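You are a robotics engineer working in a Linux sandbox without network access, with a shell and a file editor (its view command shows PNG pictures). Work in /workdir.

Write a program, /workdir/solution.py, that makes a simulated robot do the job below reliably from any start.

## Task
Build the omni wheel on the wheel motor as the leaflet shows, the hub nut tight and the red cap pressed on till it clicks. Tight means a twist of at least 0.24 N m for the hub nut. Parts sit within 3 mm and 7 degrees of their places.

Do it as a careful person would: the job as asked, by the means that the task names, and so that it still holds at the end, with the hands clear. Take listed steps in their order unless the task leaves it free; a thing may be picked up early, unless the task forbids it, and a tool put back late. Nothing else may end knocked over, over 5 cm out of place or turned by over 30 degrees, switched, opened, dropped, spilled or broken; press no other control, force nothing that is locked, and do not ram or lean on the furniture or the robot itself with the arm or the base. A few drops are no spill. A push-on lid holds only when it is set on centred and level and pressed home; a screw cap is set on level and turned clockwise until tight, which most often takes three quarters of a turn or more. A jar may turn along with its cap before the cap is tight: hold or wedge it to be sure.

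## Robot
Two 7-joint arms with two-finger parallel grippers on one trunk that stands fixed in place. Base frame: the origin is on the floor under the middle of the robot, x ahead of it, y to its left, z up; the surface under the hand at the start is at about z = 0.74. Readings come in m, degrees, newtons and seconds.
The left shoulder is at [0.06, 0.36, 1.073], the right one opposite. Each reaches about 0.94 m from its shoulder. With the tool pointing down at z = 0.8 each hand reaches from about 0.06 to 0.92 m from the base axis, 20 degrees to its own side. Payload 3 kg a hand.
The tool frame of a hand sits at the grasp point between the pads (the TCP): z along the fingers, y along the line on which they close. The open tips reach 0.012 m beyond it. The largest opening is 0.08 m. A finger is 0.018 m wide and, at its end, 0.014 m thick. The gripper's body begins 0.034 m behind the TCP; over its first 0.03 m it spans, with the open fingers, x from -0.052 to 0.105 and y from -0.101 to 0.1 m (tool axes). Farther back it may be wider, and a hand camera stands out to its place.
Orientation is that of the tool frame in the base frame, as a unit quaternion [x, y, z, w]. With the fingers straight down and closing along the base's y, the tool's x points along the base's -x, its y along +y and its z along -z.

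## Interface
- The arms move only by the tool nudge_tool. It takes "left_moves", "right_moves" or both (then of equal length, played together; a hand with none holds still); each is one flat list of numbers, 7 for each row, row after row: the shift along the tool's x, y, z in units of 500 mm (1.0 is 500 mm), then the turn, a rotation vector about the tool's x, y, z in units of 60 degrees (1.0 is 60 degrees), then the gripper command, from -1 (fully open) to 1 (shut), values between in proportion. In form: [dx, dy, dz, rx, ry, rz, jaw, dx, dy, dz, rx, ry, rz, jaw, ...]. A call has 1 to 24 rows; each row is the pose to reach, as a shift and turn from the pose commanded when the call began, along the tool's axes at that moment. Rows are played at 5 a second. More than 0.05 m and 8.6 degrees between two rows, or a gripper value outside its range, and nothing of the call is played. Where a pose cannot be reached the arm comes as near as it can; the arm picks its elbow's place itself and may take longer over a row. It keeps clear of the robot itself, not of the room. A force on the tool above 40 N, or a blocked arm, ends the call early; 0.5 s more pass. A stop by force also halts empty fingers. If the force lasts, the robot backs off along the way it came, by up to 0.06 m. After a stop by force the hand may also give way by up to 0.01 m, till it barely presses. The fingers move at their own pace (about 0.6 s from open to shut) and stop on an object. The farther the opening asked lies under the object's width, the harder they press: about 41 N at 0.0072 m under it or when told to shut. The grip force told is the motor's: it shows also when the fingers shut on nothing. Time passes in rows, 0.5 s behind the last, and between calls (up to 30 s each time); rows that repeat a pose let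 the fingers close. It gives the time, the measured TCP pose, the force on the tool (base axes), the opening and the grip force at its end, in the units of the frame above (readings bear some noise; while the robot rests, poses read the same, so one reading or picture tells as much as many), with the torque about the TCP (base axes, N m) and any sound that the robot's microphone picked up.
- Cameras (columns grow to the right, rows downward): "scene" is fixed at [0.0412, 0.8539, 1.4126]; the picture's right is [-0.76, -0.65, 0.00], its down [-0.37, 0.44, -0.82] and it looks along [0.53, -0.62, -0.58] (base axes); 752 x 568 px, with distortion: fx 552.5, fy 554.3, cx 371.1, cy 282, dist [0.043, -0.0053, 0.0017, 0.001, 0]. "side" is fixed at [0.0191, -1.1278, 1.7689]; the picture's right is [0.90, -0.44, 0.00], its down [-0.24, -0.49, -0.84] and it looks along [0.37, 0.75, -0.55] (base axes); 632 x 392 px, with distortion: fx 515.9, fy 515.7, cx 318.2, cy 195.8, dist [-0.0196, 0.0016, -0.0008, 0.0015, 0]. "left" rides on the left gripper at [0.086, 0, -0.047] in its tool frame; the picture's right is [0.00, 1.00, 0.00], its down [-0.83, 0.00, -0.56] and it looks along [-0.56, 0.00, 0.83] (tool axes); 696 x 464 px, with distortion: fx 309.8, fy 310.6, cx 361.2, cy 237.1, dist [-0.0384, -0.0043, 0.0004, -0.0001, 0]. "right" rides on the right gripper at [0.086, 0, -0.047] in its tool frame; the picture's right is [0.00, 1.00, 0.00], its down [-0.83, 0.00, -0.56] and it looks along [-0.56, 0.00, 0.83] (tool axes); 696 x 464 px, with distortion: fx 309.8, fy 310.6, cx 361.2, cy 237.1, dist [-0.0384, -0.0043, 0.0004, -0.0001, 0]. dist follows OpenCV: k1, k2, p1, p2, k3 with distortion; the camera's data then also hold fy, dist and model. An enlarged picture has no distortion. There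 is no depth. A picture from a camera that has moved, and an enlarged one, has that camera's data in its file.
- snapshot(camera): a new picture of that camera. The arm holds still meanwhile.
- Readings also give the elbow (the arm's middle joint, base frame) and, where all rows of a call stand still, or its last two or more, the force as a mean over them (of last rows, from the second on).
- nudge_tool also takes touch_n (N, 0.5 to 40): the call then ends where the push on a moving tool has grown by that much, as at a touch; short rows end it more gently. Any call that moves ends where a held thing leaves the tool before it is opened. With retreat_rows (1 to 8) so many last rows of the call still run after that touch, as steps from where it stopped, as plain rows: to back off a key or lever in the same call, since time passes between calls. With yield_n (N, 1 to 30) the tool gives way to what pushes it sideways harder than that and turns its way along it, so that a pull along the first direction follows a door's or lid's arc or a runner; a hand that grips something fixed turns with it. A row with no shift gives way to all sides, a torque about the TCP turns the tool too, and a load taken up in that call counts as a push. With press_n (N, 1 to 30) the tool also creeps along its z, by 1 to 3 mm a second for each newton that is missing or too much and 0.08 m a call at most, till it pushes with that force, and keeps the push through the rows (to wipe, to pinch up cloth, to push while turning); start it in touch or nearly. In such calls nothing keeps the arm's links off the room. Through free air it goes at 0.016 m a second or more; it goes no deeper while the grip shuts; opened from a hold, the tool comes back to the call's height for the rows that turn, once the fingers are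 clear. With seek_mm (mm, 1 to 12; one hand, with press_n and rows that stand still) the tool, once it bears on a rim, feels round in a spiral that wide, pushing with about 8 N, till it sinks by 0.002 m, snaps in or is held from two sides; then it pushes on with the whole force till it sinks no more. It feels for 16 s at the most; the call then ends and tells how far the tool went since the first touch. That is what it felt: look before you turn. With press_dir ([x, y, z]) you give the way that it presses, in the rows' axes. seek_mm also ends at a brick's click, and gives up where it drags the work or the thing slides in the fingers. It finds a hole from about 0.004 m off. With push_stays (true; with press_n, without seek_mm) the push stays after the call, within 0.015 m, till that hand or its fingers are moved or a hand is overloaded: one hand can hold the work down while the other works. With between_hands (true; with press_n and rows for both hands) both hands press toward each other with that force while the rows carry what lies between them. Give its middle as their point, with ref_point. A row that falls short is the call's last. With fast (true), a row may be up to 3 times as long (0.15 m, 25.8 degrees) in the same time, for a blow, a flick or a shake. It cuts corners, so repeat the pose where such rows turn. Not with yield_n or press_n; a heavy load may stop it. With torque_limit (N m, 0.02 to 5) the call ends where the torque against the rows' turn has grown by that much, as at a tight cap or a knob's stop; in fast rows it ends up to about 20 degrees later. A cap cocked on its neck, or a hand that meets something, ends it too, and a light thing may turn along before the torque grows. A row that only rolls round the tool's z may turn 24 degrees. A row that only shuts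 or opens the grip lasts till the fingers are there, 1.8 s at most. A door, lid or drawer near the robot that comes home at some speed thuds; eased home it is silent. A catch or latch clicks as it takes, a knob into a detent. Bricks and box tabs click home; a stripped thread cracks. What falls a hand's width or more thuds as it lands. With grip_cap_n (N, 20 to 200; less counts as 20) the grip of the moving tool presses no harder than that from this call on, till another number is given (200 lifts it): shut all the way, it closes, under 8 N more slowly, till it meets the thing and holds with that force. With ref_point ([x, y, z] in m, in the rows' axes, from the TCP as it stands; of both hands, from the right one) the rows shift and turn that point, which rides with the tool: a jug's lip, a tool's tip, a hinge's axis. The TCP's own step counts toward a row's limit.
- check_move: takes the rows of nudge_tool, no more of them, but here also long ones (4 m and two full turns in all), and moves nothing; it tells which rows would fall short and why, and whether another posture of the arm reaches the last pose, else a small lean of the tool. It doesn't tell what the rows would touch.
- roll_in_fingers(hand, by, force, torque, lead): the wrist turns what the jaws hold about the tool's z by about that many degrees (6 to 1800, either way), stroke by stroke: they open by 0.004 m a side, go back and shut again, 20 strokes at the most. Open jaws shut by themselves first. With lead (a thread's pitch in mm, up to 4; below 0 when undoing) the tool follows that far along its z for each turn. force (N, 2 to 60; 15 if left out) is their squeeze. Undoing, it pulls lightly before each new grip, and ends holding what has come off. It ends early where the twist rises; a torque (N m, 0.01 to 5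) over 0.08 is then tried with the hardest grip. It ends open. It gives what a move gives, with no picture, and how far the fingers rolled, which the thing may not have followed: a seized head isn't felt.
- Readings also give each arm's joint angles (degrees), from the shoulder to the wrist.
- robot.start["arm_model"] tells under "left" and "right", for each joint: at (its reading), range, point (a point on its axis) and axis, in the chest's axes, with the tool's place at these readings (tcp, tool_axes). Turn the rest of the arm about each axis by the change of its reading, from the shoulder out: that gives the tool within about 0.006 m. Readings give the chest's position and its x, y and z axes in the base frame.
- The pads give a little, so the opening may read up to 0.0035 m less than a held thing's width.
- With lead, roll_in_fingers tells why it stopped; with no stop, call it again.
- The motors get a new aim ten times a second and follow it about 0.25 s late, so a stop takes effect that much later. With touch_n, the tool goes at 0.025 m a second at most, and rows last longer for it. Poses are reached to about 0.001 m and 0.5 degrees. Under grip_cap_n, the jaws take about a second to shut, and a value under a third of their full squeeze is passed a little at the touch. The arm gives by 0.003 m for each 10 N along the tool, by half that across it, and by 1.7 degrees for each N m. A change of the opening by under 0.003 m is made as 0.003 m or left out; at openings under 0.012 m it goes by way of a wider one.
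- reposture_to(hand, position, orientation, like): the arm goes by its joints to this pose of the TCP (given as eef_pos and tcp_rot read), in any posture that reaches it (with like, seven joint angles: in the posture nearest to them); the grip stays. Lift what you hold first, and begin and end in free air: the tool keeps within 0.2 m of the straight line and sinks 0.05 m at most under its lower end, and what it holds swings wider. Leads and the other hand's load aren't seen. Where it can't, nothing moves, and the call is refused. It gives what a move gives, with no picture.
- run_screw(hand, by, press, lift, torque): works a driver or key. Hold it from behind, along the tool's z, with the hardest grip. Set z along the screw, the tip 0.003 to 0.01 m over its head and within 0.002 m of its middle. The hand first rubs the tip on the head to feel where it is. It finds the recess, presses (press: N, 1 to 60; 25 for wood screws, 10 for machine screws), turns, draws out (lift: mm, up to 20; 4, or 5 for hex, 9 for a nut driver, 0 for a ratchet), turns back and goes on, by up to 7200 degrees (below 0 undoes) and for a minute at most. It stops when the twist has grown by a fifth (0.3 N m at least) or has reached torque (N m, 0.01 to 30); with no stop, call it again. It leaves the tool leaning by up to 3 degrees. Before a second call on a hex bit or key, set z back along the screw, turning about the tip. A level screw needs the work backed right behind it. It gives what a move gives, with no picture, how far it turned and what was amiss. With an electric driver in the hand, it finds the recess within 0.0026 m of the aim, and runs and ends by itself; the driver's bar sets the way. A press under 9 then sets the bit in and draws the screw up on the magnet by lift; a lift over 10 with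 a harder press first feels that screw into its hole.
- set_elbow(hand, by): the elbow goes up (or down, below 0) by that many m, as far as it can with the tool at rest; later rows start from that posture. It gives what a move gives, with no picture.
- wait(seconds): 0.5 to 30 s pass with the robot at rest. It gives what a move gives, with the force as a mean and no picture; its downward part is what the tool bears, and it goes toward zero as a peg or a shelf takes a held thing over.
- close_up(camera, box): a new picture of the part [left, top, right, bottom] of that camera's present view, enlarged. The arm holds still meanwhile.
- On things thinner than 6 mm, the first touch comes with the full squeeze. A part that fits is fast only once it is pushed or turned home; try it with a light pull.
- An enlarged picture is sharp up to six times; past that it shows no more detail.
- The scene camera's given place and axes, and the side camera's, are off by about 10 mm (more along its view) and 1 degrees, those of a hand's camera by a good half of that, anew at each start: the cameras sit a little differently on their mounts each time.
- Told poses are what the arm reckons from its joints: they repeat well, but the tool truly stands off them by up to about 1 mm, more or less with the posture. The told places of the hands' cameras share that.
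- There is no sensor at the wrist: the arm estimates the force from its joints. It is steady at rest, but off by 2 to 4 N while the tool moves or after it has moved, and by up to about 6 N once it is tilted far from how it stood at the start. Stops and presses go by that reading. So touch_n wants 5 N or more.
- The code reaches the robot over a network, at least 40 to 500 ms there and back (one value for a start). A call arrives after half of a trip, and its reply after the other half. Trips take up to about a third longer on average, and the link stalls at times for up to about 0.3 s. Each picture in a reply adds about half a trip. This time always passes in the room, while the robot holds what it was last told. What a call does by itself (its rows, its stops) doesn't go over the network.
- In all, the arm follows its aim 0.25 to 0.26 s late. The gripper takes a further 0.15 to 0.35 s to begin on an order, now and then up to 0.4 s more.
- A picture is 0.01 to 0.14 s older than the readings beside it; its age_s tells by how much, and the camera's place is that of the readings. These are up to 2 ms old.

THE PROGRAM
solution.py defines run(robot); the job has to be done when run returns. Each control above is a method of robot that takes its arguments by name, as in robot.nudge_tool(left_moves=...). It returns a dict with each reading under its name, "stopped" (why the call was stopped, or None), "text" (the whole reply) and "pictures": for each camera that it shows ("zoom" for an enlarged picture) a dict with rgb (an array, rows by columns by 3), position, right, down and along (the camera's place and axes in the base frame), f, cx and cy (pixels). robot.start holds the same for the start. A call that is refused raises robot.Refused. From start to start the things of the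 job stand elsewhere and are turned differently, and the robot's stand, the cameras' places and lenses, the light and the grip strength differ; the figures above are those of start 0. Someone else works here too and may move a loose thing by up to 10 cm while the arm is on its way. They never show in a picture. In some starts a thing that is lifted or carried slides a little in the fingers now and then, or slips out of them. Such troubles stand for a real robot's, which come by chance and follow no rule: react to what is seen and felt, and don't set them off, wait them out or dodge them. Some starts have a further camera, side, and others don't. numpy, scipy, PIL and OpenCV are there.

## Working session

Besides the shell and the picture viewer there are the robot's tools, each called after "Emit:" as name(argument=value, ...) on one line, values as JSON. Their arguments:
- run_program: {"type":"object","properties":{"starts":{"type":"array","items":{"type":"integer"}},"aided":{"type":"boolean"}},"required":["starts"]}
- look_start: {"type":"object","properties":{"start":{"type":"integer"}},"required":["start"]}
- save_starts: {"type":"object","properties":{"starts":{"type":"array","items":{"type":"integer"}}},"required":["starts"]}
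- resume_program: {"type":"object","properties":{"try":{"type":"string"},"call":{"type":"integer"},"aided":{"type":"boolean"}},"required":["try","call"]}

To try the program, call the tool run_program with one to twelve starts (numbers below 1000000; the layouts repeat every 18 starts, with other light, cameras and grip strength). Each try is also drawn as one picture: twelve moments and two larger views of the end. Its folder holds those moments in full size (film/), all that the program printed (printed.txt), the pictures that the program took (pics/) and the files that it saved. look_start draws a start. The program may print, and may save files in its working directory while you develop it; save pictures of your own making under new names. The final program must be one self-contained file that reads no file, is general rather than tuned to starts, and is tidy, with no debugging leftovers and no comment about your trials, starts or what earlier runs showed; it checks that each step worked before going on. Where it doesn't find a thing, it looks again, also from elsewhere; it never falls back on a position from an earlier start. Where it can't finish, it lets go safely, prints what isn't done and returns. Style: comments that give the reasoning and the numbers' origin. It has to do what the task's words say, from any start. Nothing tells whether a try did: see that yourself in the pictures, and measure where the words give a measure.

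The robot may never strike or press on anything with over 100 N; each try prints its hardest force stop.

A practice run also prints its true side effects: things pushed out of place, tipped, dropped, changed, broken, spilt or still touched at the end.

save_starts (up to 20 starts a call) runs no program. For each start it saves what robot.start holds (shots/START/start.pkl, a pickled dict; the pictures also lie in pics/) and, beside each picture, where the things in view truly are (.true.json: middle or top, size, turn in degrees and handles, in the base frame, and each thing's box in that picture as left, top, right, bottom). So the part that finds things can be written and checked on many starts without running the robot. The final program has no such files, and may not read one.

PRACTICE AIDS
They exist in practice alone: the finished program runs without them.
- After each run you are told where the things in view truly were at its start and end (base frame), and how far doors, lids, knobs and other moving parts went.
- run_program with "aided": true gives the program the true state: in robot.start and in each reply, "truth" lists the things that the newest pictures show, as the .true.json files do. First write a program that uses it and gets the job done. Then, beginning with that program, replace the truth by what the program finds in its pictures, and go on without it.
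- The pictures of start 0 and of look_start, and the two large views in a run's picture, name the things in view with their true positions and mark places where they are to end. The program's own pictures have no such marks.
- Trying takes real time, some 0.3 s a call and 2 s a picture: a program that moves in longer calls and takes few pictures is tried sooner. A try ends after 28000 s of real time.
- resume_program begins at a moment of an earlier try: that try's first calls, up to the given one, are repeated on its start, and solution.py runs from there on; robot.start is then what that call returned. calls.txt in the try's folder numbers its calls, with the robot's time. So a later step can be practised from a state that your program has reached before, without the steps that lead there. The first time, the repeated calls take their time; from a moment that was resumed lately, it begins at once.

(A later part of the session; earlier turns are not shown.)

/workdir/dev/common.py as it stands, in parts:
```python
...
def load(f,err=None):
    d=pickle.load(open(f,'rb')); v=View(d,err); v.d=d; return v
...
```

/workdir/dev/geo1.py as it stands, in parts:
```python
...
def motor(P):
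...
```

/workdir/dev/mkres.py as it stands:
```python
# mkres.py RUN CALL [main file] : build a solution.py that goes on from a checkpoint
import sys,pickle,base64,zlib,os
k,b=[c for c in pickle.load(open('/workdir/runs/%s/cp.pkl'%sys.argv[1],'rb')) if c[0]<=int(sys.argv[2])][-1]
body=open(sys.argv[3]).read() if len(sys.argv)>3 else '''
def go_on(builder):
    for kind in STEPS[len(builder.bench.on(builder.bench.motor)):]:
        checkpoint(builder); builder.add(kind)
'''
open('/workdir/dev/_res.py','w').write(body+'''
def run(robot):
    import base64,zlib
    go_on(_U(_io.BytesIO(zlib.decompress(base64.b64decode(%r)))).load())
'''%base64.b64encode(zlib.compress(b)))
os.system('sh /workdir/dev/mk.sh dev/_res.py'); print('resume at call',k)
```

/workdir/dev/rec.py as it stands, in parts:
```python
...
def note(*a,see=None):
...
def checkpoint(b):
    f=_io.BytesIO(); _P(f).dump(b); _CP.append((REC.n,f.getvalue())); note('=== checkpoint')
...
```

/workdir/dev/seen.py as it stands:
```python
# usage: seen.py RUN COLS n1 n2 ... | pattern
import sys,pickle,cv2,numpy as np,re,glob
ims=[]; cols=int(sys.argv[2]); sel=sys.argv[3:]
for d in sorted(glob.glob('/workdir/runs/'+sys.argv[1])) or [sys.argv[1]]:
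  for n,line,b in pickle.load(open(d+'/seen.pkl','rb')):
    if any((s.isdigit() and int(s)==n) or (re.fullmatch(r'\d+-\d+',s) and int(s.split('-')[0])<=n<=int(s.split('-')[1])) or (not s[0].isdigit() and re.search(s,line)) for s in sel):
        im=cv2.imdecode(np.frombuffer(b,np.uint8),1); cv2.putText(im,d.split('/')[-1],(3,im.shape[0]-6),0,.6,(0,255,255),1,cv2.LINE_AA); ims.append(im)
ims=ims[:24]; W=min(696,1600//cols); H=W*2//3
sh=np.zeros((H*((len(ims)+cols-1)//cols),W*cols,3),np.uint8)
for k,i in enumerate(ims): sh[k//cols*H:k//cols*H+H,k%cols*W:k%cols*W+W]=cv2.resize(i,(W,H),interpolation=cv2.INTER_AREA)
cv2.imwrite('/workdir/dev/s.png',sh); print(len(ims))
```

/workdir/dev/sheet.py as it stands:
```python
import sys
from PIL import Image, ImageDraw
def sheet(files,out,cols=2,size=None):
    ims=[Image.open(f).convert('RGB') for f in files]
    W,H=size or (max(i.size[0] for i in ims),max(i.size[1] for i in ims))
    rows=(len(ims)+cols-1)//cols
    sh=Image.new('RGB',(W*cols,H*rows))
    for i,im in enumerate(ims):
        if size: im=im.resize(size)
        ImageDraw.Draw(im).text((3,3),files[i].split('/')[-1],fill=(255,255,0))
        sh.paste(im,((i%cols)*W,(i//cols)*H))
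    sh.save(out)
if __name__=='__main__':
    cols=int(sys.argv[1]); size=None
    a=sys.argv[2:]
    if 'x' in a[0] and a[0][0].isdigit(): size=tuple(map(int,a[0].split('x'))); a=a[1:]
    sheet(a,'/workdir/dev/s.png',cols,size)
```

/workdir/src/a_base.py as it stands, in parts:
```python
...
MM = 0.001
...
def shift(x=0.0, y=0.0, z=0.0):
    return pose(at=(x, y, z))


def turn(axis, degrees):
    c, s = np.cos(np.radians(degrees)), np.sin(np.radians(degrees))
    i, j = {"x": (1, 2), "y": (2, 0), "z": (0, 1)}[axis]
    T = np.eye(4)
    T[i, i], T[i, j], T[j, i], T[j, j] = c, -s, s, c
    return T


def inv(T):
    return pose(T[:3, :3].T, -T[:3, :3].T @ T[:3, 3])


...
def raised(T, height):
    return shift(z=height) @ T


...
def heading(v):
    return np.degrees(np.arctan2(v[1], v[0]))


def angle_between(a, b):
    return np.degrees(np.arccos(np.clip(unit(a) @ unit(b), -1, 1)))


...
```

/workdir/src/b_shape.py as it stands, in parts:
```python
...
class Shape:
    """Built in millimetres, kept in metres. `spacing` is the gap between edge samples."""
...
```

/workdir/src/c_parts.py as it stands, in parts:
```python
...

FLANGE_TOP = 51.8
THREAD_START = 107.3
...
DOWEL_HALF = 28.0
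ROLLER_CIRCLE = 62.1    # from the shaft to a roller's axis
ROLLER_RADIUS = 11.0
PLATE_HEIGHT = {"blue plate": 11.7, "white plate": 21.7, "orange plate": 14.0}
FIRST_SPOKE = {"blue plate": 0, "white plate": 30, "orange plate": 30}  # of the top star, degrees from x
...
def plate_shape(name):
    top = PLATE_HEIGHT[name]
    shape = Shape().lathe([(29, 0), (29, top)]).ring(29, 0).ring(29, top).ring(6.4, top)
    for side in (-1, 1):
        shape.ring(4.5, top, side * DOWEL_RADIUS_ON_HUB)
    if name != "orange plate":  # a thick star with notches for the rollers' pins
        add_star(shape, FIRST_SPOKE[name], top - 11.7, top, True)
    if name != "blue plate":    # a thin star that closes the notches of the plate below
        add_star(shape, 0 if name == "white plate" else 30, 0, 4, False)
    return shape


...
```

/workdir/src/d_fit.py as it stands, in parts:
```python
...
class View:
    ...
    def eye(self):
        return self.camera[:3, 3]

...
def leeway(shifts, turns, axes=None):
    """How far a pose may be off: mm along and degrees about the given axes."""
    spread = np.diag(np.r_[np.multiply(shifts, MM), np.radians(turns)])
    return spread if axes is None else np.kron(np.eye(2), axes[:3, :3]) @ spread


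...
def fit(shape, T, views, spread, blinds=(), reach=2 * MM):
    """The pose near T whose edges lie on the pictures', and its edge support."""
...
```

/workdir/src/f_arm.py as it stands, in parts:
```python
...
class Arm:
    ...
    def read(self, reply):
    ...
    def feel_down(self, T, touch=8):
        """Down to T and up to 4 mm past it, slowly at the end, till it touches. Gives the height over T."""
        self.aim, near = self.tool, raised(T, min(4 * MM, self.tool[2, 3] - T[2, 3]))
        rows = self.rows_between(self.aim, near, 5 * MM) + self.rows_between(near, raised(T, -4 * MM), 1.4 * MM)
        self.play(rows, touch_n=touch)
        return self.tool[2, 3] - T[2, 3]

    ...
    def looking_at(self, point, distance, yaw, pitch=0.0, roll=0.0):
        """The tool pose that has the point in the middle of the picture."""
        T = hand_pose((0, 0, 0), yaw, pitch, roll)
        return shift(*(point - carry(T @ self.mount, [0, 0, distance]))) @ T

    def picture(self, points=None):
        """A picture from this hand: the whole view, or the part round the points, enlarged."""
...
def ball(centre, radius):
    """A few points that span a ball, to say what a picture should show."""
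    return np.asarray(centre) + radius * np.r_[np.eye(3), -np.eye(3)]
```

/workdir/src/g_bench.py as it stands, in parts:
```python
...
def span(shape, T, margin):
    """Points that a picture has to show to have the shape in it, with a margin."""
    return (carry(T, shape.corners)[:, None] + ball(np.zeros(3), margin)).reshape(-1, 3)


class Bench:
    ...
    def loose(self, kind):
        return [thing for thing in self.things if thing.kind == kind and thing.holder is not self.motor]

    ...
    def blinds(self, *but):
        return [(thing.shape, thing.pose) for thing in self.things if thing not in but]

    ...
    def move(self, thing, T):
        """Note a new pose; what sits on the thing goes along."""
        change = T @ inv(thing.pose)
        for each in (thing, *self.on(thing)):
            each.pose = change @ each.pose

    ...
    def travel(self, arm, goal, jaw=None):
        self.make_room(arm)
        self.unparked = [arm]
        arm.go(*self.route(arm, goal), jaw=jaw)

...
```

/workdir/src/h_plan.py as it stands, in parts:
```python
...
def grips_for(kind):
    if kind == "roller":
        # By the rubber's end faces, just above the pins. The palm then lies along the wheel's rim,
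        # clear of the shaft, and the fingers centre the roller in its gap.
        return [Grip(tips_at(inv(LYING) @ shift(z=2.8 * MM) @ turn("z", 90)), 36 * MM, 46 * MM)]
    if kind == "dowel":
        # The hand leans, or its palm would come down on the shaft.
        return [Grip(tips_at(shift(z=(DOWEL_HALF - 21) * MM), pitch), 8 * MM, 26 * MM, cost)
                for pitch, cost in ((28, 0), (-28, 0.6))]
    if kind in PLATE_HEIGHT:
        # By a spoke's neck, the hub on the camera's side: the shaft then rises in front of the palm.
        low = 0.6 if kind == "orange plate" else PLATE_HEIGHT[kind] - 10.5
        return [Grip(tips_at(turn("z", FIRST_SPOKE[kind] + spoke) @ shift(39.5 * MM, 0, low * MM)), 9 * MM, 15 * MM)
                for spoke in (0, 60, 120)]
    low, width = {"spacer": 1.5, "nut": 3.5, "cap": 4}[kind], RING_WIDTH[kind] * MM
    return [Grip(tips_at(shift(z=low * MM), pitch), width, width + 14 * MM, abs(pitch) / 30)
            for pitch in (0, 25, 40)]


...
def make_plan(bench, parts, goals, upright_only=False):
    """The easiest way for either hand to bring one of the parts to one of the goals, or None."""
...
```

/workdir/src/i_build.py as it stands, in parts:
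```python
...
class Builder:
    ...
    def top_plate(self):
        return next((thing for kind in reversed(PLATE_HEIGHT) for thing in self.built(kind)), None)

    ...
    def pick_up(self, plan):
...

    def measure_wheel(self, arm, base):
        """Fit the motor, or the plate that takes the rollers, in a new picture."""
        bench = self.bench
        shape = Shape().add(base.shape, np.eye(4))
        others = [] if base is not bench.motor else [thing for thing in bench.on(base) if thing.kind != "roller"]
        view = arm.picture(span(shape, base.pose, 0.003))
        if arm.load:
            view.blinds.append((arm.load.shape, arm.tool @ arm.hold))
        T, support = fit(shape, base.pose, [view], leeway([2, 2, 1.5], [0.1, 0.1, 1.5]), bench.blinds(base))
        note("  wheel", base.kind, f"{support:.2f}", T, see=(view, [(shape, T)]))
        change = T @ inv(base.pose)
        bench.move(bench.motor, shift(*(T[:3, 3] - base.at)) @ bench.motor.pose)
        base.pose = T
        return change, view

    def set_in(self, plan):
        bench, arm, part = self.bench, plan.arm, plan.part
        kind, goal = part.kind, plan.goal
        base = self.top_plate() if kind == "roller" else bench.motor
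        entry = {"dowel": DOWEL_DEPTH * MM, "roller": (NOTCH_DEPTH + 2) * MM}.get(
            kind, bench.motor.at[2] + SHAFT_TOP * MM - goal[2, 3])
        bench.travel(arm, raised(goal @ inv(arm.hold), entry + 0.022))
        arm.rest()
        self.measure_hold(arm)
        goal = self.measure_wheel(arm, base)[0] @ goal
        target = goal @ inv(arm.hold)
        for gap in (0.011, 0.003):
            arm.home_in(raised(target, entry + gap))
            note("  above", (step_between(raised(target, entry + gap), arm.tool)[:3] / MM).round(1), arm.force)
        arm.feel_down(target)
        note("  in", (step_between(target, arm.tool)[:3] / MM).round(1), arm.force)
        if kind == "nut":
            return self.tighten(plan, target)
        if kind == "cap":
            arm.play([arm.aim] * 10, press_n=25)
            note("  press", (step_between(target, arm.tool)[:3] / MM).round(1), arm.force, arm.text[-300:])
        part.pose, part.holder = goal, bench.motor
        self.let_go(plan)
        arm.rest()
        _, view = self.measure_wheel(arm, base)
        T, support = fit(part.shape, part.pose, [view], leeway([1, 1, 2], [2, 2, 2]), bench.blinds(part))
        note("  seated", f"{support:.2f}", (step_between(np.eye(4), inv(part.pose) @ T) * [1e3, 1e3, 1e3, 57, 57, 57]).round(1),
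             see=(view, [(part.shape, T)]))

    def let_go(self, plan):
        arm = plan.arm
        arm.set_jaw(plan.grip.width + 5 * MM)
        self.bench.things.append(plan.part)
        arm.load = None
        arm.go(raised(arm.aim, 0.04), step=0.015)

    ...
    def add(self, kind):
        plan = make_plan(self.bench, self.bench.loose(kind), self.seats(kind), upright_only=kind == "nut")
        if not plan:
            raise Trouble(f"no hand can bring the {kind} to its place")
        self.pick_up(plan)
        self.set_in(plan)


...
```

```bash
cd /workdir && sed -n '/plan blue/,$p' runs/009_start0/notes.txt
```

```text
75 106s plan blue plate left cost 1.17 of 12 -23/0 -30/0
78 113s   confirm 0.93 [691.3 385.7 740.2] y96.2 t0.0 moved [ 3.1 -3.2 -0.3]
81 117s   down None [-0.3 -0.4 -0. ] [1.  0.7 0.3]
82 119s   grip 8.3 41.1 [-0.2 -0.  -0. ] [-1.5  1.7  3.6]
86 125s   hold 0.82 [-1.9 -0.  -0.   0.3 -0.   0. ]
87 125s   wheel motor 0.84 [715.  189.3 738.7] y89.8 t0.1
88 127s   above [ 0.2  0.5 -0.3] [2.4 2.6 2.4]
89 128s   above [-0.2 -0.3  0.1] [0.7 0.9 0.2]
90 133s    TEXT stopped in row 24 (left hand): touch
90 133s   in [ 0.3 -0.1  1.8] [1.4 1.9 0.9]
94 137s   wheel motor 0.89 [714.9 189.4 739.5] y89.9 t0.2
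94 137s   seated 0.87 [ 0.2  0.1  0.6  0.1 -0.1  0.4]
94 137s === checkpoint
95 137s plan roller left cost 1.32 of 107 -72/0 -60/0
98 143s   holder 0.67 [577.6 -68.  741. ] y17.5 t0.1
98 143s   confirm 0.61 [513.6  21.8 760.4] y93.1 t90.0 moved [ 0. -0.  0.]
101 148s   down None [ 0.4  0.2 -0.6] [0.6 1.5 1.7]
102 150s   grip 34.7 40.9 [ 0.2  0.2 -0.6] [0.7 2.  1.5]
106 156s   hold 0.95 [-0.1  0.1  0.5 -0.1 -0.1 -0.1]
107 156s   wheel blue plate 0.89 [715.1 188.6 792.2] y-89.8 t0.2
108 157s   above [0.4 0.6 0.2] [0.3 0.1 0.1]
109 158s   above [-0.1 -0.7 -0.4] [0.4 1.8 0.1]
110 161s   in [ 0.1  0.8 -2.1] [0.1 3.2 5.4]
114 164s   wheel blue plate 0.89 [715.2 188.5 792.4] y-89.6 t0.2
114 164s   seated 0.73 [-0.5 -0.3  0.3 -0.1 -0.2 -0. ]
114 164s === checkpoint
115 164s plan roller left cost 1.44 of 154 -72/0 0/0
118 171s   holder 0.66 [577.7 -68.2 740.8] y17.5 t0.1
118 171s   confirm 0.51 [526.3 -18.3 760.1] y118.1 t90.0 moved [0. 0. 0.]
121 175s   down None [-0.1 -0.7  0. ] [-0.2  1.7  0.4]
122 176s   grip 34.7 40.9 [ 0.2 -0.4  0.2] [1.  1.4 2.1]
126 183s   hold 0.97 [ 0.1 -0.   0.2  0.2  0.2 -0.2]
127 183s   wheel blue plate 0.84 [715.6 189.  792.1] y-89.6 t0.2
128 184s   above [-0.4  0.4  0.5] [-0.6  1.8  0.1]
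129 186s   above [ 0.1 -0.3 -0.7] [1.1 0.3 0.9]
130 188s   in [-0.5 -0.1 -2.3] [-3.9  0.4  3.6]
134 192s   wheel blue plate 0.82 [715.6 188.8 792.2] y-89.6 t0.2
134 192s   seated 0.77 [-0.7 -0.5  0.6 -0.   0.1 -0. ]
134 192s === checkpoint
135 192s plan white plate left cost 1.10 of 8 -77/0 -60/0
138 197s   confirm 0.86 [584.6 600.7 740.3] y72.9 t0.1 moved [-0.  -0.4  0.8]
141 201s   down None [0.4 0.3 0.2] [-0.4  1.3  3.2]
142 202s   grip 8.5 41.0 [0.5 0.3 0.1] [0.2 1.2 2.7]
146 209s   hold 0.82 [-1.7 -0.1  0.3  0.1  0.  -0.1]
147 209s   wheel motor 0.81 [715.  189.4 738.8] y89.8 t0.2
148 212s   above [ 0.5 -0.  -0.1] [ 1.3  2.2 -1. ]
149 213s   above [-0.1 -0.  -0.4] [-1.4  1.4 -1.4]
150 217s    TEXT stopped in row 19 (left hand): touch
150 217s   in [ 0.3 -0.1  5.1] [0.4 2.2 0.5]
154 221s   wheel motor 0.89 [715.5 189.3 740.1] y90.0 t0.2
154 221s   seated 0.83 [ 0.1  0.4  0.8 -0.1  0.   0.4]
154 221s === checkpoint
155 221s plan roller left cost 1.07 of 93 -72/0 -30/0
158 227s   holder 0.71 [577.6 -67.7 740.8] y17.5 t0.0
158 227s   confirm 0.73 [578.5  42.6 760.2] y52.9 t90.0 moved [ 0.1 -0.1  0. ]
161 232s   down None [-0.2  0.5  0.1] [-1.1  2.4  1.6]
162 233s   grip 34.7 41.1 [-0.3  0.4  0. ] [-0.8  2.3  1.4]
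166 239s   hold 0.97 [-0.   0.1 -0.1 -0.1 -0.   0. ]
167 239s   wheel white plate 0.79 [715.5 188.8 804.4] y-89.9 t0.2
168 240s   above [-0.4 -0.2  0.5] [-0.5  2.   1.1]
169 242s   above [ 0.4  0.4 -0.1] [ 0.4  1.1 -1.2]
170 243s    TEXT stopped in row 5 (left hand): touch
170 243s   in [-0.1 -0.1  0.4] [0.8 2.4 0.8]
174 247s   wheel white plate 0.82 [715.6 189.  804.4] y-90.0 t0.2
174 247s   seated 0.69 [-0.8 -0.3 -0.  -0.5  0.5  0. ]
174 247s === checkpoint
175 247s plan roller left cost 1.14 of 108 -72/0 -90/0
178 252s   holder 0.74 [577.5 -67.8 740.8] y17.5 t0.0
178 252s   confirm 0.66 [591.    2.5 760.1] y30.7 t89.9 moved [ 0. -0.  0.]
181 257s   down None [ 0.   0.8 -0.5] [0.7 0.4 0.5]
182 259s   grip 34.7 41.0 [ 0.   0.8 -0.5] [0.8 0.3 0.6]
186 265s   hold 0.97 [-0.2  0.1  0.5 -0.2  0.1  0.2]
187 265s   wheel white plate 0.86 [715.4 189.1 804.2] y-89.9 t0.2
188 267s   above [ 0.  -0.3 -0.1] [0.  0.9 1.8]
189 268s   above [-0.3 -0.1  0.5] [-0.8  1.2  0.9]
190 270s    TEXT stopped in row 7 (left hand): touch
190 270s   in [ 0.5  0.5 -0.2] [-0.7  1.3  2.4]
194 274s   wheel white plate 0.82 [715.  189.  804.4] y-90.6 t0.2
194 274s   seated 0.75 [-0.6 -0.2 -0.6  1.  -0.3 -0. ]
194 274s === checkpoint
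195 274s plan orange plate left cost 3.75 of 2 -164/0 180/0
198 279s   confirm 0.91 [882.6 510.4 739.6] y105.8 t0.1 moved [-0.9 -0.4  1.2]
201 283s   down None [-0.6 -0.1  0.2] [-1.   2.1  0.3]
202 285s   grip 7.8 41.1 [-0.6 -0.3  0.1] [-1.   2.2  0.2]
206 291s   hold 0.74 [-3.2  0.1 -0.4 -0.1  0.   0.1]
207 291s   wheel motor 0.80 [715.4 189.  738.9] y89.8 t0.2
208 294s   above [ 0.1  0.3 -0.5] [-0.8  0.7  0.8]
209 295s   above [ 0.4 -0.8  0. ] [-0.3  0.1 -0.1]
210 299s    TEXT stopped in row 17 (left hand): touch
210 299s   in [ 0.2 -0.4  1.6] [-0.9  0.8  0. ]
214 302s   wheel motor 0.64 [716.1 189.  740.2] y89.7 t0.2
214 302s   seated 0.85 [ 0.5  0.5  0.6 -0.2 -0.1 -0.1]
214 302s === checkpoint
223 310s plan spacer right cost 5.53 of 7 -165/40 -120/40
227 321s   confirm 0.99 [ 794.6 -162.6  741.9] y-0.0 t0.0 moved [ 0.3 -1.6  2.2]
230 325s   down None [-0.2  0.4  0.5] [-1.4  3.2  2.4]
231 327s   grip 26.7 41.1 [-0.4 -0.  -0.2] [-1.5  2.8  2.1]
235 333s   hold 0.98 [-0.   0.   0.4 -0.2 -0.8 -0. ]
236 333s   wheel motor 0.76 [716.7 189.1 740.2] y90.3 t0.2
237 335s   above [-0.1 -0.1  0.2] [-0.4  3.   0.4]
238 336s   above [ 0.2 -0.3 -1.2] [-1.4  2.5  0.3]
239 340s    TEXT stopped in row 14 (right hand): touch
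239 340s   in [-0.6  0.2  2.3] [-1.9  2.6  3. ]
243 343s   wheel motor 0.69 [716.2 189.2 740.5] y90.2 t0.4
243 343s   seated 0.76 [ 0.4  0.1  1.4 -0.7 -1.1  0. ]
243 343s === checkpoint
243 343s CRASH Traceback (most recent call last):
  File "solution.py", line 1452, in run
    try: _run(REC)
         ~~~~^^^^^
  File "solution.py", line 1405, in run
    builder.add(kind)
    ~~~~~~~~~~~^^^^^^
  File "solution.py", line 1391, in add
    raise Trouble(f"no hand can bring the {kind} to its place")
<run_path>.Trouble: no hand can bring the nut to its place

243 343s real 329 cpu 28 {'nudge_tool': [132, 202.3], 'snapshot': [3, 4.2], 'close_up': [54, 51.7], 'check_move': [22, 20.8], 'wait': [32, 23.3]}
```

```bash
cd /workdir && sed -n '/plan dowel/,$p' runs/009_start3/notes.txt | grep -v '^ ' ; python3 dev/seen.py 009_start0 3 98 106 107 206 207 235 236 243
```

```text
34 49s plan dowel right cost 2.51 of 119 75/28 90/28
37 56s   holder 0.91 [ 701.2 -159.7  740.6] y120.4 t0.1
37 56s   confirm 0.92 [ 690.  -140.9  772.6] y120.4 t0.2 moved [-0.  -0.1  0. ]
40 61s   down None [-0.2  0.8 -0.2] [1.1 0.1 1.1]
41 63s   grip 7.0 23.6 [-0.1  0.7 -0.3] [1.2 0.1 1.4]
45 69s   hold 0.96 [0.3 0.  0.1 0.  0.1 0.2]
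46 69s   wheel motor 0.82 [565.9  39.8 739.4] y90.0 t0.2
47 72s   above [ 0.3 -0.5 -0.5] [0.7 1.5 1. ]
48 73s   above [0.5 0.7 0.2] [-0.2  1.4  1.4]
49 75s    TEXT stopped in row 8 (right hand): touch
49 75s   in [-0.  -0.1  1.3] [0.5 1.4 1. ]
53 80s   wheel motor 0.85 [565.8  40.  739.4] y90.0 t0.2
53 80s   seated 0.00 [0. 0. 0. 0. 0. 0.]
53 80s === checkpoint
54 80s plan dowel right cost 2.52 of 110 -45/28 -90/28
58 90s   holder 0.94 [ 702.  -160.7  738.5] y120.7 t0.0
58 90s   confirm 0.95 [ 713.1 -179.4  770.5] y120.7 t0.0 moved [-0.1  0.2  0. ]
61 95s   down None [ 0.1 -0.1 -0.3] [-0.8 -0.3 -1.6]
62 96s   grip 7.2 23.8 [ 0.3 -0.2  0. ] [-0.7 -0.1 -1.4]
63 98s    TEXT stopped in row 4 (right hand): the held thing left the tool; the commanded pose is now the measured one
63 98s CRASH Traceback (most recent call last):
<run_path>.Trouble: the right arm stopped on its way: stopped in row 4 (right hand): the held thing left the tool; the commanded pose is now the measured one

63 98s real 83 cpu 14 {'nudge_tool': [28, 35.3], 'snapshot': [3, 3.2], 'close_up': [18, 19.5], 'check_move': [8, 7.1], 'wait': [6, 4.5]}
10
```

View /workdir/dev/s.png

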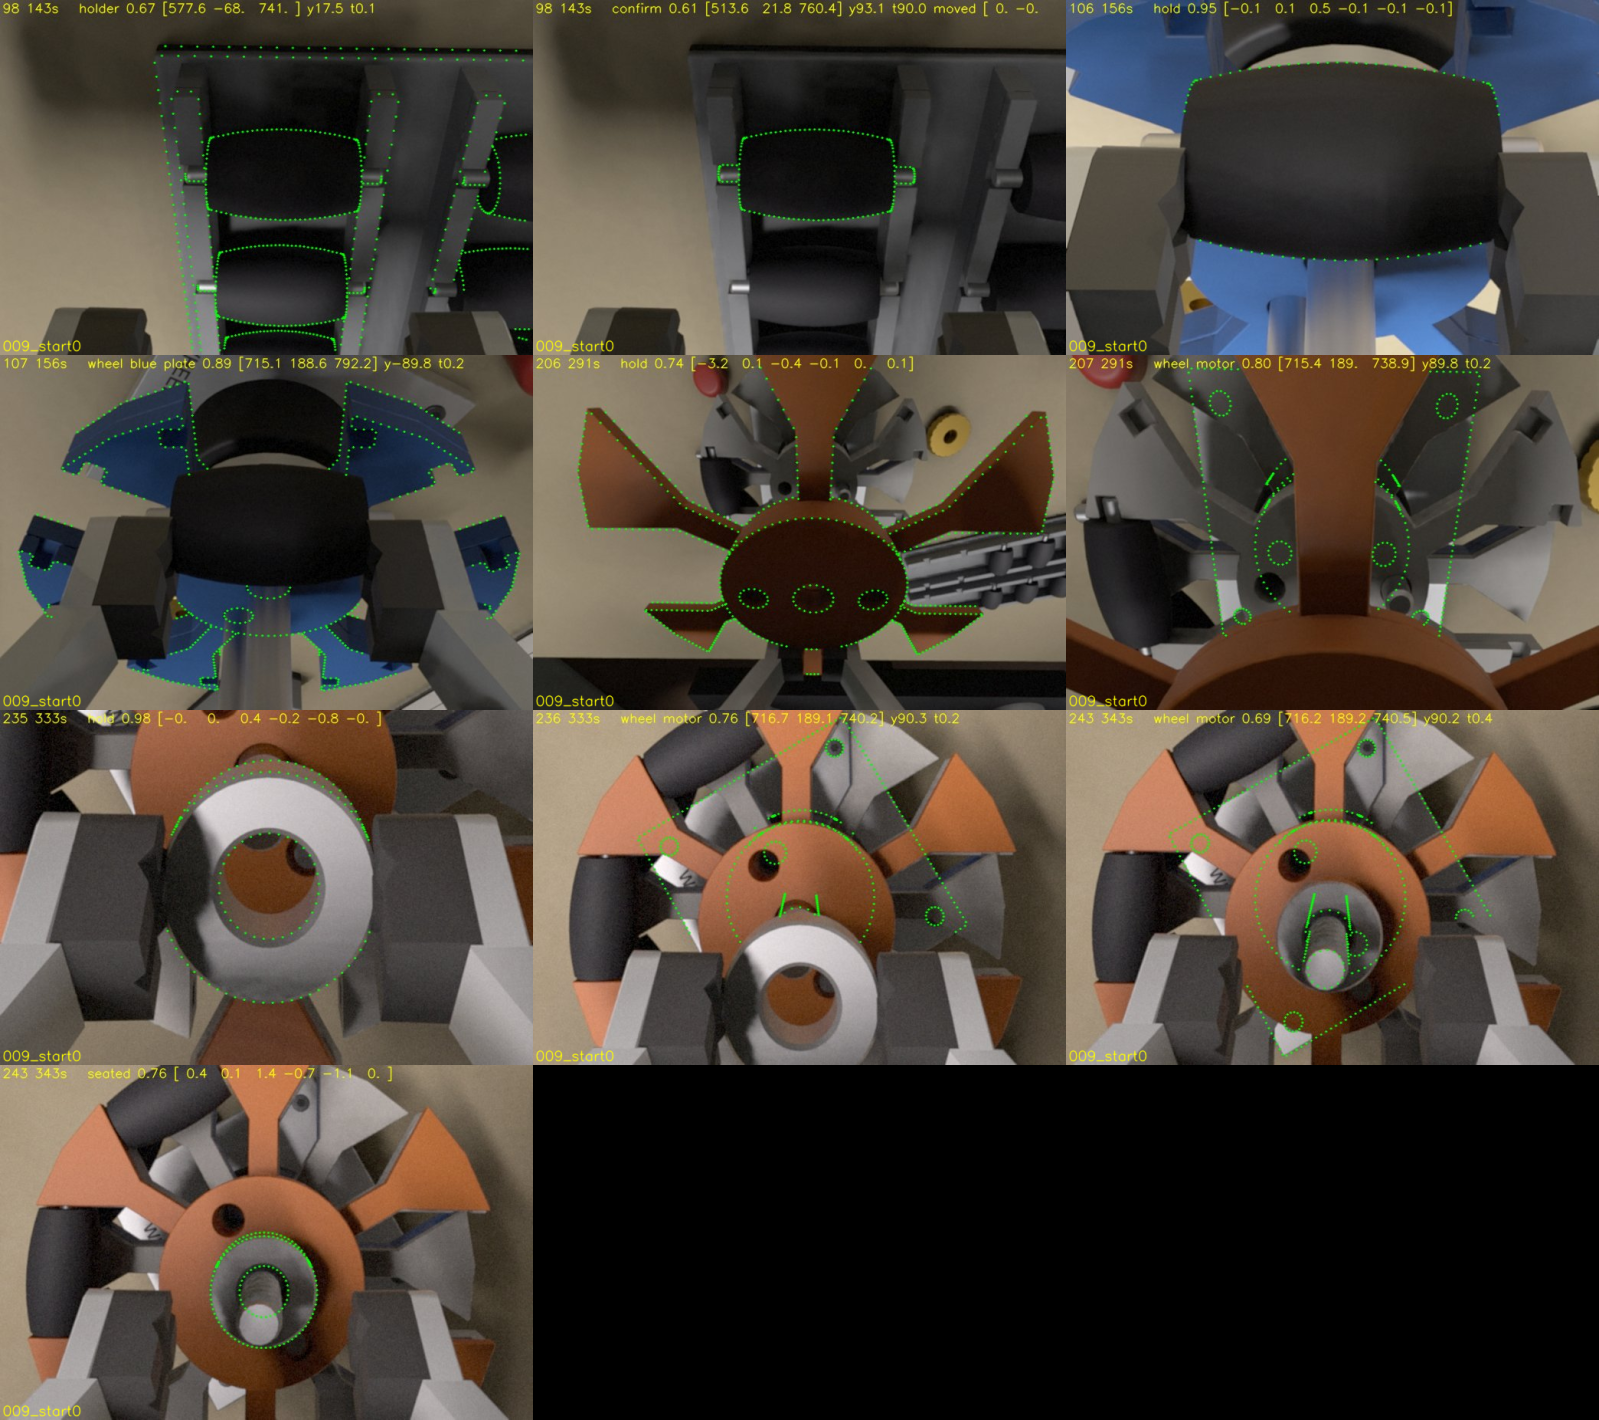

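View /workdir/runs/009_start3/film.png

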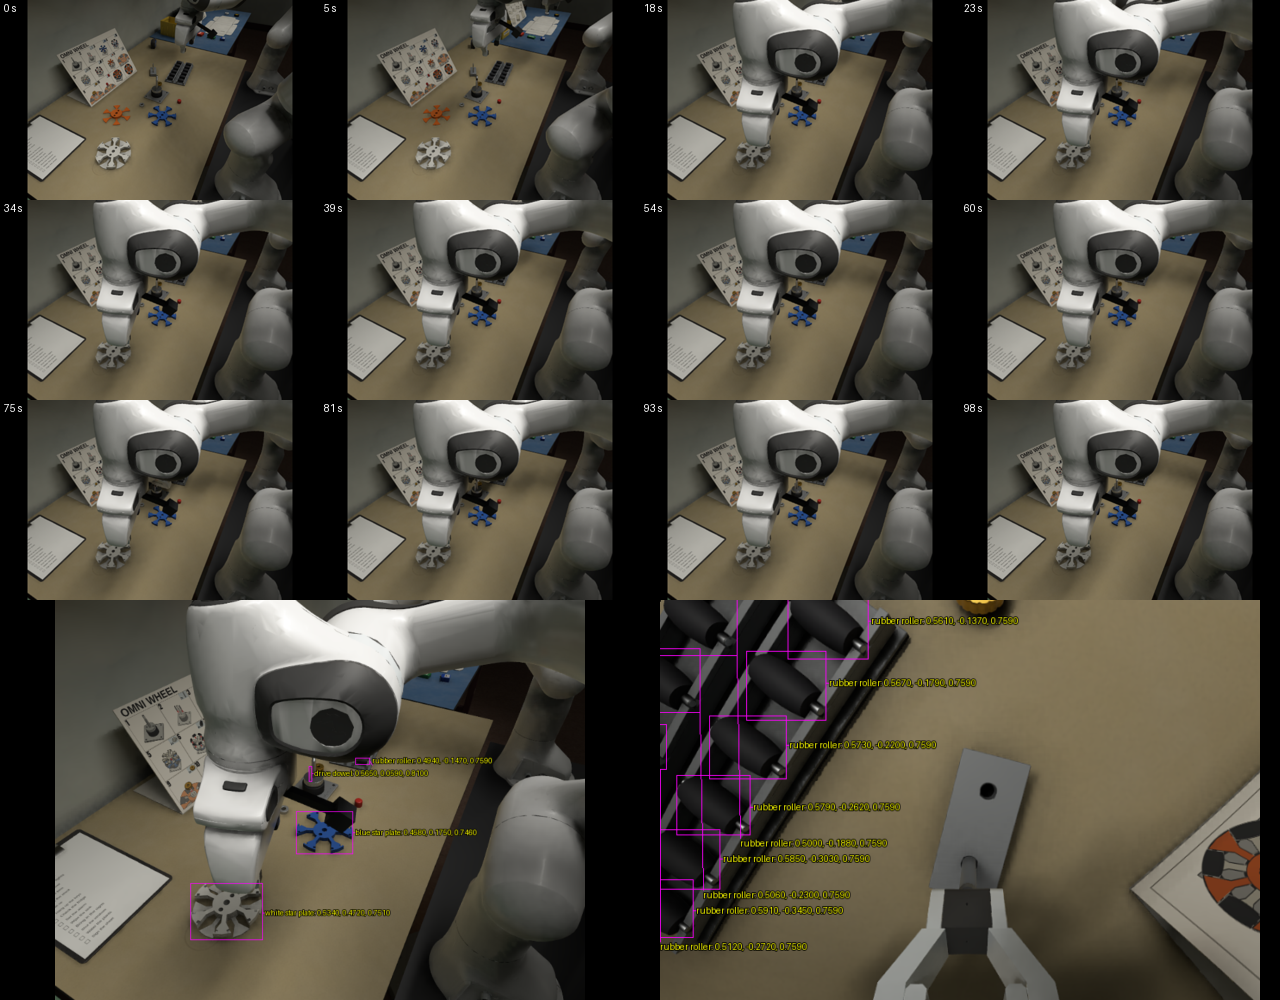

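```bash
cd /workdir && python3 - <<'EOF'
p='/workdir/src/c_parts.py'; s=open(p).read()
s=s.replace("FLANGE_TOP = 51.8","FLANGE_TOP = 52.0").replace('{"blue plate": 11.7, "white plate": 21.7,','{"blue plate": 12.0, "white plate": 22.0,').replace("top - 11.7, top, True","top - 11.8, top - 0.1, True")
s=s.replace("ROLLER_CIRCLE = 62.1 ","ROLLER_CIRCLE = 62.0 ")
open(p,'w').write(s)
p='/workdir/src/a_base.py'; s=open(p).read()
s=s.replace('''def angle_between(''','''def levelled(T):
    return shift(*T[:3, 3]) @ turn("z", heading(T[:3, 0]))


def angle_between(''')
open(p,'w').write(s)
p='/workdir/src/h_plan.py'; s=open(p).read()
s=s.replace("shift(39.5 * MM","shift(38.4 * MM")
open(p,'w').write(s)
p='/workdir/src/i_build.py'; s=open(p).read()
a=s.index("    def measure_wheel"); b=s.index("    def set_in")
s=s[:a]+'''    def measure_wheel(self, arm):
        """Fit the motor, or the top plate and the shaft, in a new picture."""
        bench, plate = self.bench, self.top_plate()
        base = plate or bench.motor
        shape = Shape().add(base.shape, np.eye(4))
        view = arm.picture(span(shape, base.pose, 0.003))
        if arm.load:
            view.blinds.append((arm.load.shape, arm.tool @ arm.hold))
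        T, support = fit(shape, levelled(base.pose), [view], leeway([2, 2, 1.5], [0.1, 0.1, 1.5]), bench.blinds(base))
        note("  wheel", base.kind, f"{support:.2f}", T, see=(view, [(shape, T)]))
        change = T @ inv(base.pose)
        bench.move(bench.motor, shift(*(T[:3, 3] - base.at)) @ bench.motor.pose)
        base.pose = T
        return change, view

'''+s[b:]
s=s.replace('''        base = self.top_plate() if kind == "roller" else bench.motor
''','').replace("self.measure_wheel(arm, base)","self.measure_wheel(arm)")
open(p,'w').write(s)
EOF
cat > dev/m1.py <<'EOF'
def go_on(b):
    B=b.bench
    plan=make_plan(B,B.loose('nut'),[shift(.5,.25,B.z)])
    b.pick_up(plan); arm=plan.arm
    B.travel(arm,raised(plan.goal@inv(arm.hold),.02)); note(arm.feel_down(plan.goal@inv(arm.hold)))
    plan.part.pose=plan.goal; b.let_go(plan)
    for pitch in (-35,):
        B.travel(arm,arm.looking_at(plan.part.at,.2,0,pitch),.08); arm.picture(ball(plan.part.at+[0,0,.007],.02))
    checkpoint(b)
    b.add('nut')
    checkpoint(b)
EOF
python3 dev/mkres.py 009_start0 243 dev/m1.py
```

```text
1474 solution.py
resume at call 243
```

Emit:
resume_program(try="009_start0", call=243)

```text
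start 0: the program ran to its end; ended at 425 s after 36 calls; force stops 0; side effects: none; picture: runs/010_start0/film.png
truly, at the start (base frame, m): blue star plate middle [0.691, 0.386, 0.746], turned 96.0 degrees; white star plate middle [0.584, 0.601, 0.751], turned -107.0 degrees; orange star plate middle [0.882, 0.511, 0.747], turned -74.0 degrees; rubber roller middle [0.514, 0.022, 0.759], turned 18.0 degrees; rubber roller middle [0.527, -0.018, 0.759], turned 18.0 degrees; rubber roller middle [0.539, -0.058, 0.759], turned 18.0 degrees; rubber roller middle [0.552, -0.098, 0.759], turned 18.0 degrees; rubber roller middle [0.565, -0.138, 0.759], turned 18.0 degrees; rubber roller middle [0.578, -0.178, 0.759], turned 18.0 degrees; rubber roller middle [0.579, 0.043, 0.759], turned 18.0 degrees; rubber roller middle [0.591, 0.003, 0.759], turned 18.0 degrees; rubber roller middle [0.604, -0.037, 0.759], turned 18.0 degrees; rubber roller middle [0.617, -0.077, 0.759], turned 18.0 degrees; rubber roller middle [0.63, -0.117, 0.759], turned 18.0 degrees; rubber roller middle [0.643, -0.157, 0.759], turned 18.0 degrees; drive dowel middle [0.818, -0.004, 0.772], turned -89.0 degrees
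truly, at the end (base frame, m): blue star plate middle [0.715, 0.19, 0.798], turned 90.0 degrees; white star plate middle [0.715, 0.19, 0.815], turned -90.0 degrees; orange star plate middle [0.715, 0.19, 0.833], turned -90.0 degrees; rubber roller middle [0.684, 0.243, 0.801], turned 30.0 degrees; rubber roller middle [0.653, 0.19, 0.801], turned 89.0 degrees; rubber roller middle [0.539, -0.058, 0.759], turned 18.0 degrees; rubber roller middle [0.552, -0.098, 0.759], turned 18.0 degrees; rubber roller middle [0.565, -0.138, 0.759], turned 18.0 degrees; rubber roller middle [0.578, -0.178, 0.759], turned 18.0 degrees; rubber roller middle [0.662, 0.221, 0.823], turned 59.0 degrees; rubber roller middle [0.715, 0.251, 0.823], turned 0.0 degrees; rubber roller middle [0.604, -0.037, 0.759], turned 18.0 degrees; rubber roller middle [0.617, -0.077, 0.759], turned 18.0 degrees; rubber roller middle [0.63, -0.117, 0.759], turned 18.0 degrees; rubber roller middle [0.643, -0.157, 0.759], turned 18.0 degrees; drive dowel middle [0.715, 0.171, 0.81], turned -15.0 degrees
```

```bash
cd /workdir && ls runs | tail -2; cat runs/010*/notes.txt; ls runs/010*/pics | grep png
```

```text
009_start3
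010_start0
1 0s plan nut right cost 3.07 of 59 -135/40 180/40
4 349s   confirm 0.72 [737.1  69.8 742.3] y0.0 t0.1 moved [ 2.5 -1.7  0.1]
7 353s   down None [ 0.2  0.5 -0.3] [-0.3  2.4  0.7]
8 355s   grip 32.6 41.2 [ 0.2  0.4 -0.4] [-1.   2.7  0.7]
11 363s    TEXT stopped in row 9 (right hand): touch
11 363s 0.002948666228507646
15 371s === checkpoint
17 378s plan nut left cost 1.29 of 92 -60/0 -60/0
20 383s   confirm 0.67 [500.8 247.4 740.7] y180.0 t0.0 moved [ 0.8 -2.6  0.9]
23 387s   down None [0.3 0.7 0.5] [-0.6  2.3  1.4]
24 389s   grip 32.6 40.6 [0.3 0.7 0.4] [-0.4  2.3  1.5]
28 395s   hold 0.58 [-0.1 -0.  -0.5 -0.1 -1.9  0. ]
29 395s   wheel orange plate 0.75 [715.2 189.8 825.5] y89.8 t0.0
30 396s   above [0.5 0.4 0.3] [ 0.1  1.8 -0.8]
31 398s   above [-0.4 -0.3  0.6] [ 0.3  0.7 -1.5]
32 399s    TEXT stopped in row 2 (left hand): touch
32 399s   in [-0.1 -0.3 29.1] [ 1.8  2.3 -0.4]
33 422s    TEXT fingers rolled: 170.0 | strokes: 2 | stopped: the grip shut on nothing
33 422s   roll the grip shut on nothing [-1.  -0.4 25.5] [-0.9  1.6  2.4] s rolled: 170.0
strokes: 2
stopped: the grip shut on nothing
36 425s === checkpoint
36 425s real 57 cpu 3 {'check_move': [2, 1.3], 'nudge_tool': [24, 30.1], 'wait': [3, 1.8], 'close_up': [6, 9.6], 'roll_in_fingers': [1, 12.0]}
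281_zoom.png
285_zoom.png
297_zoom.png
303_zoom.png
311_zoom.png
312_zoom.png
319_zoom.png
```

```bash
cd /workdir && R=runs/010_start0; ls $R/film; python3 dev/sheet.py 3 530x354 $R/pics/297_zoom.png $R/pics/311_zoom.png $R/pics/312_zoom.png $R/pics/319_zoom.png $(ls $R/film/* | tail -2)
```

```text
00_0s.png
01_22s.png
02_46s.png
03_68s.png
04_91s.png
05_119s.png
06_150s.png
07_192s.png
08_242s.png
09_285s.png
10_353s.png
11_425s.png
```

View /workdir/dev/s.png

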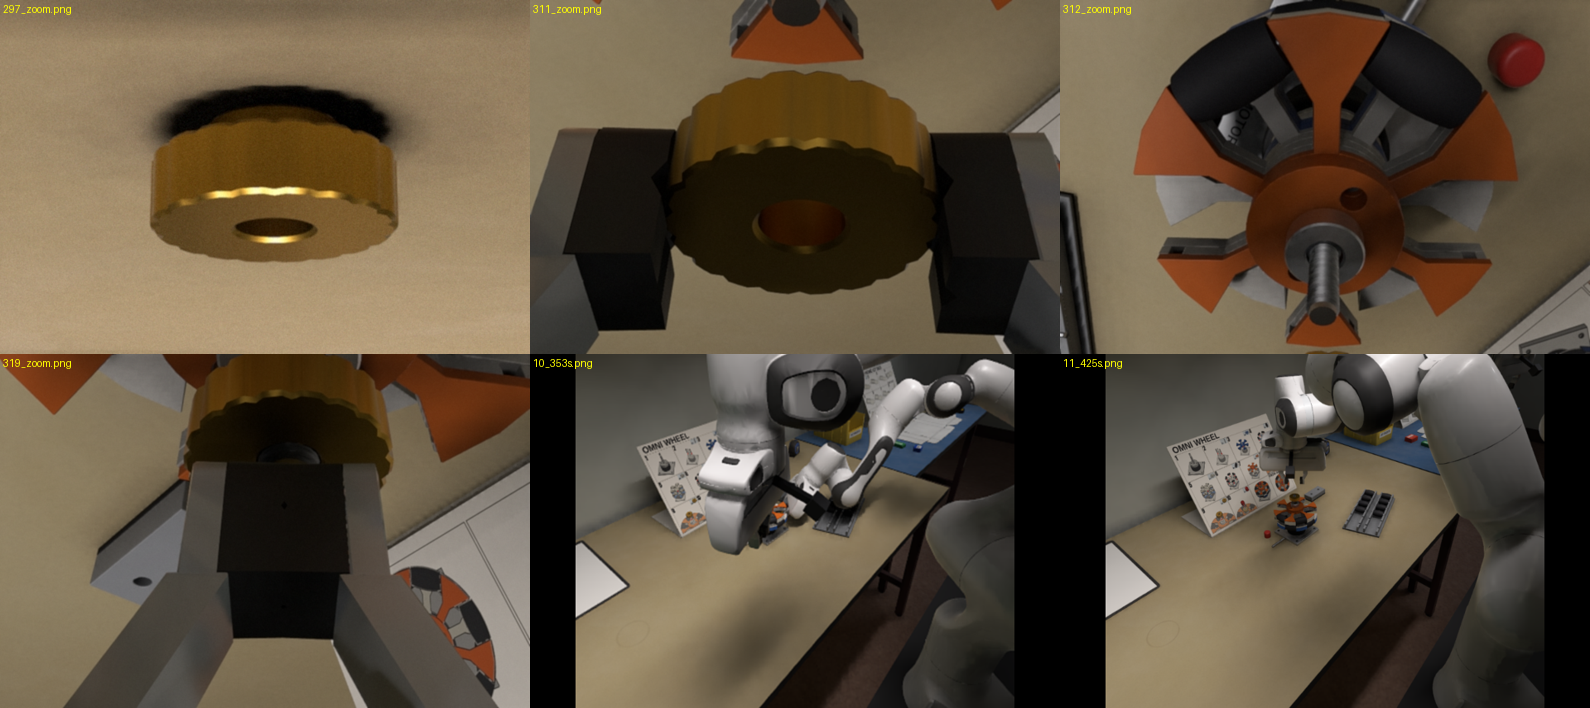

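```bash
cd /workdir && sed -n '/plan dowel/,/plan blue/p' runs/009_start0/notes.txt; python3 dev/seen.py 009_start0 3 44-74
```

```text
34 41s plan dowel left cost 2.68 of 29 -164/28 -90/28
38 55s   holder 0.78 [818.6 -26.1 740.4] y90.8 t0.3
38 55s   confirm 0.94 [818.3  -4.2 772.5] y90.8 t0.2 moved [ 0.1  0.  -0. ]
41 60s   down None [-0.4 -0.8 -0.2] [1.2 0.2 1.7]
42 61s   grip 7.0 41.0 [-0.2 -0.6  0. ] [1.2 0.3 1.8]
46 69s   hold 0.93 [ 0.3  0.1 -0.1  0.1 -0.3  0.1]
47 69s   wheel motor 0.89 [715.2 189.1 739.1] y89.8 t0.0
48 71s   above [-0.1  0.   0.8] [-0.7  1.4  1.5]
49 72s   above [ 0.  -0.2  0.1] [-0.1  1.5  0.2]
50 74s    TEXT stopped in row 8 (left hand): touch
50 74s   in [0.4 0.2 1.6] [-1.7  2.7 -0.7]
54 78s   wheel motor 0.88 [715.3 189.2 739.4] y89.8 t0.1
54 78s   seated 0.00 [0. 0. 0. 0. 0. 0.]
54 78s === checkpoint
55 78s plan dowel left cost 3.28 of 17 -29/28 -90/28
58 85s   holder 0.86 [818.1 -26.  739.9] y91.1 t0.2
58 85s   confirm 0.80 [818.4 -48.1 771.9] y91.1 t0.2 moved [-0. -0.  0.]
61 90s   down None [ 0.1 -0.9 -0.4] [1.  2.  0.9]
62 91s   grip 7.0 41.3 [-0.  -1.  -0.2] [0.7 1.4 1.3]
66 98s   hold 0.57 [ 2.2  0.1  1.1  0.1  1.  -0. ]
67 98s   wheel motor 0.85 [715.1 189.4 739.8] y89.7 t0.1
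68 100s   above [-0.6  0.4 -0.8] [-0.3  1.1  1.1]
69 101s   above [ 0.4 -0.2  1.1] [1. 1. 2.]
70 102s    TEXT stopped in row 3 (left hand): touch
70 102s   in [ 0.7 -0.2 11.8] [2.3 1.7 1.5]
74 106s   wheel motor 0.85 [715.  189.5 739.6] y89.8 t0.1
74 106s   seated 0.22 [-0.1 -1.   0.   0.4  0.  -0. ]
74 106s === checkpoint
75 106s plan blue plate left cost 1.17 of 12 -23/0 -30/0
10
```

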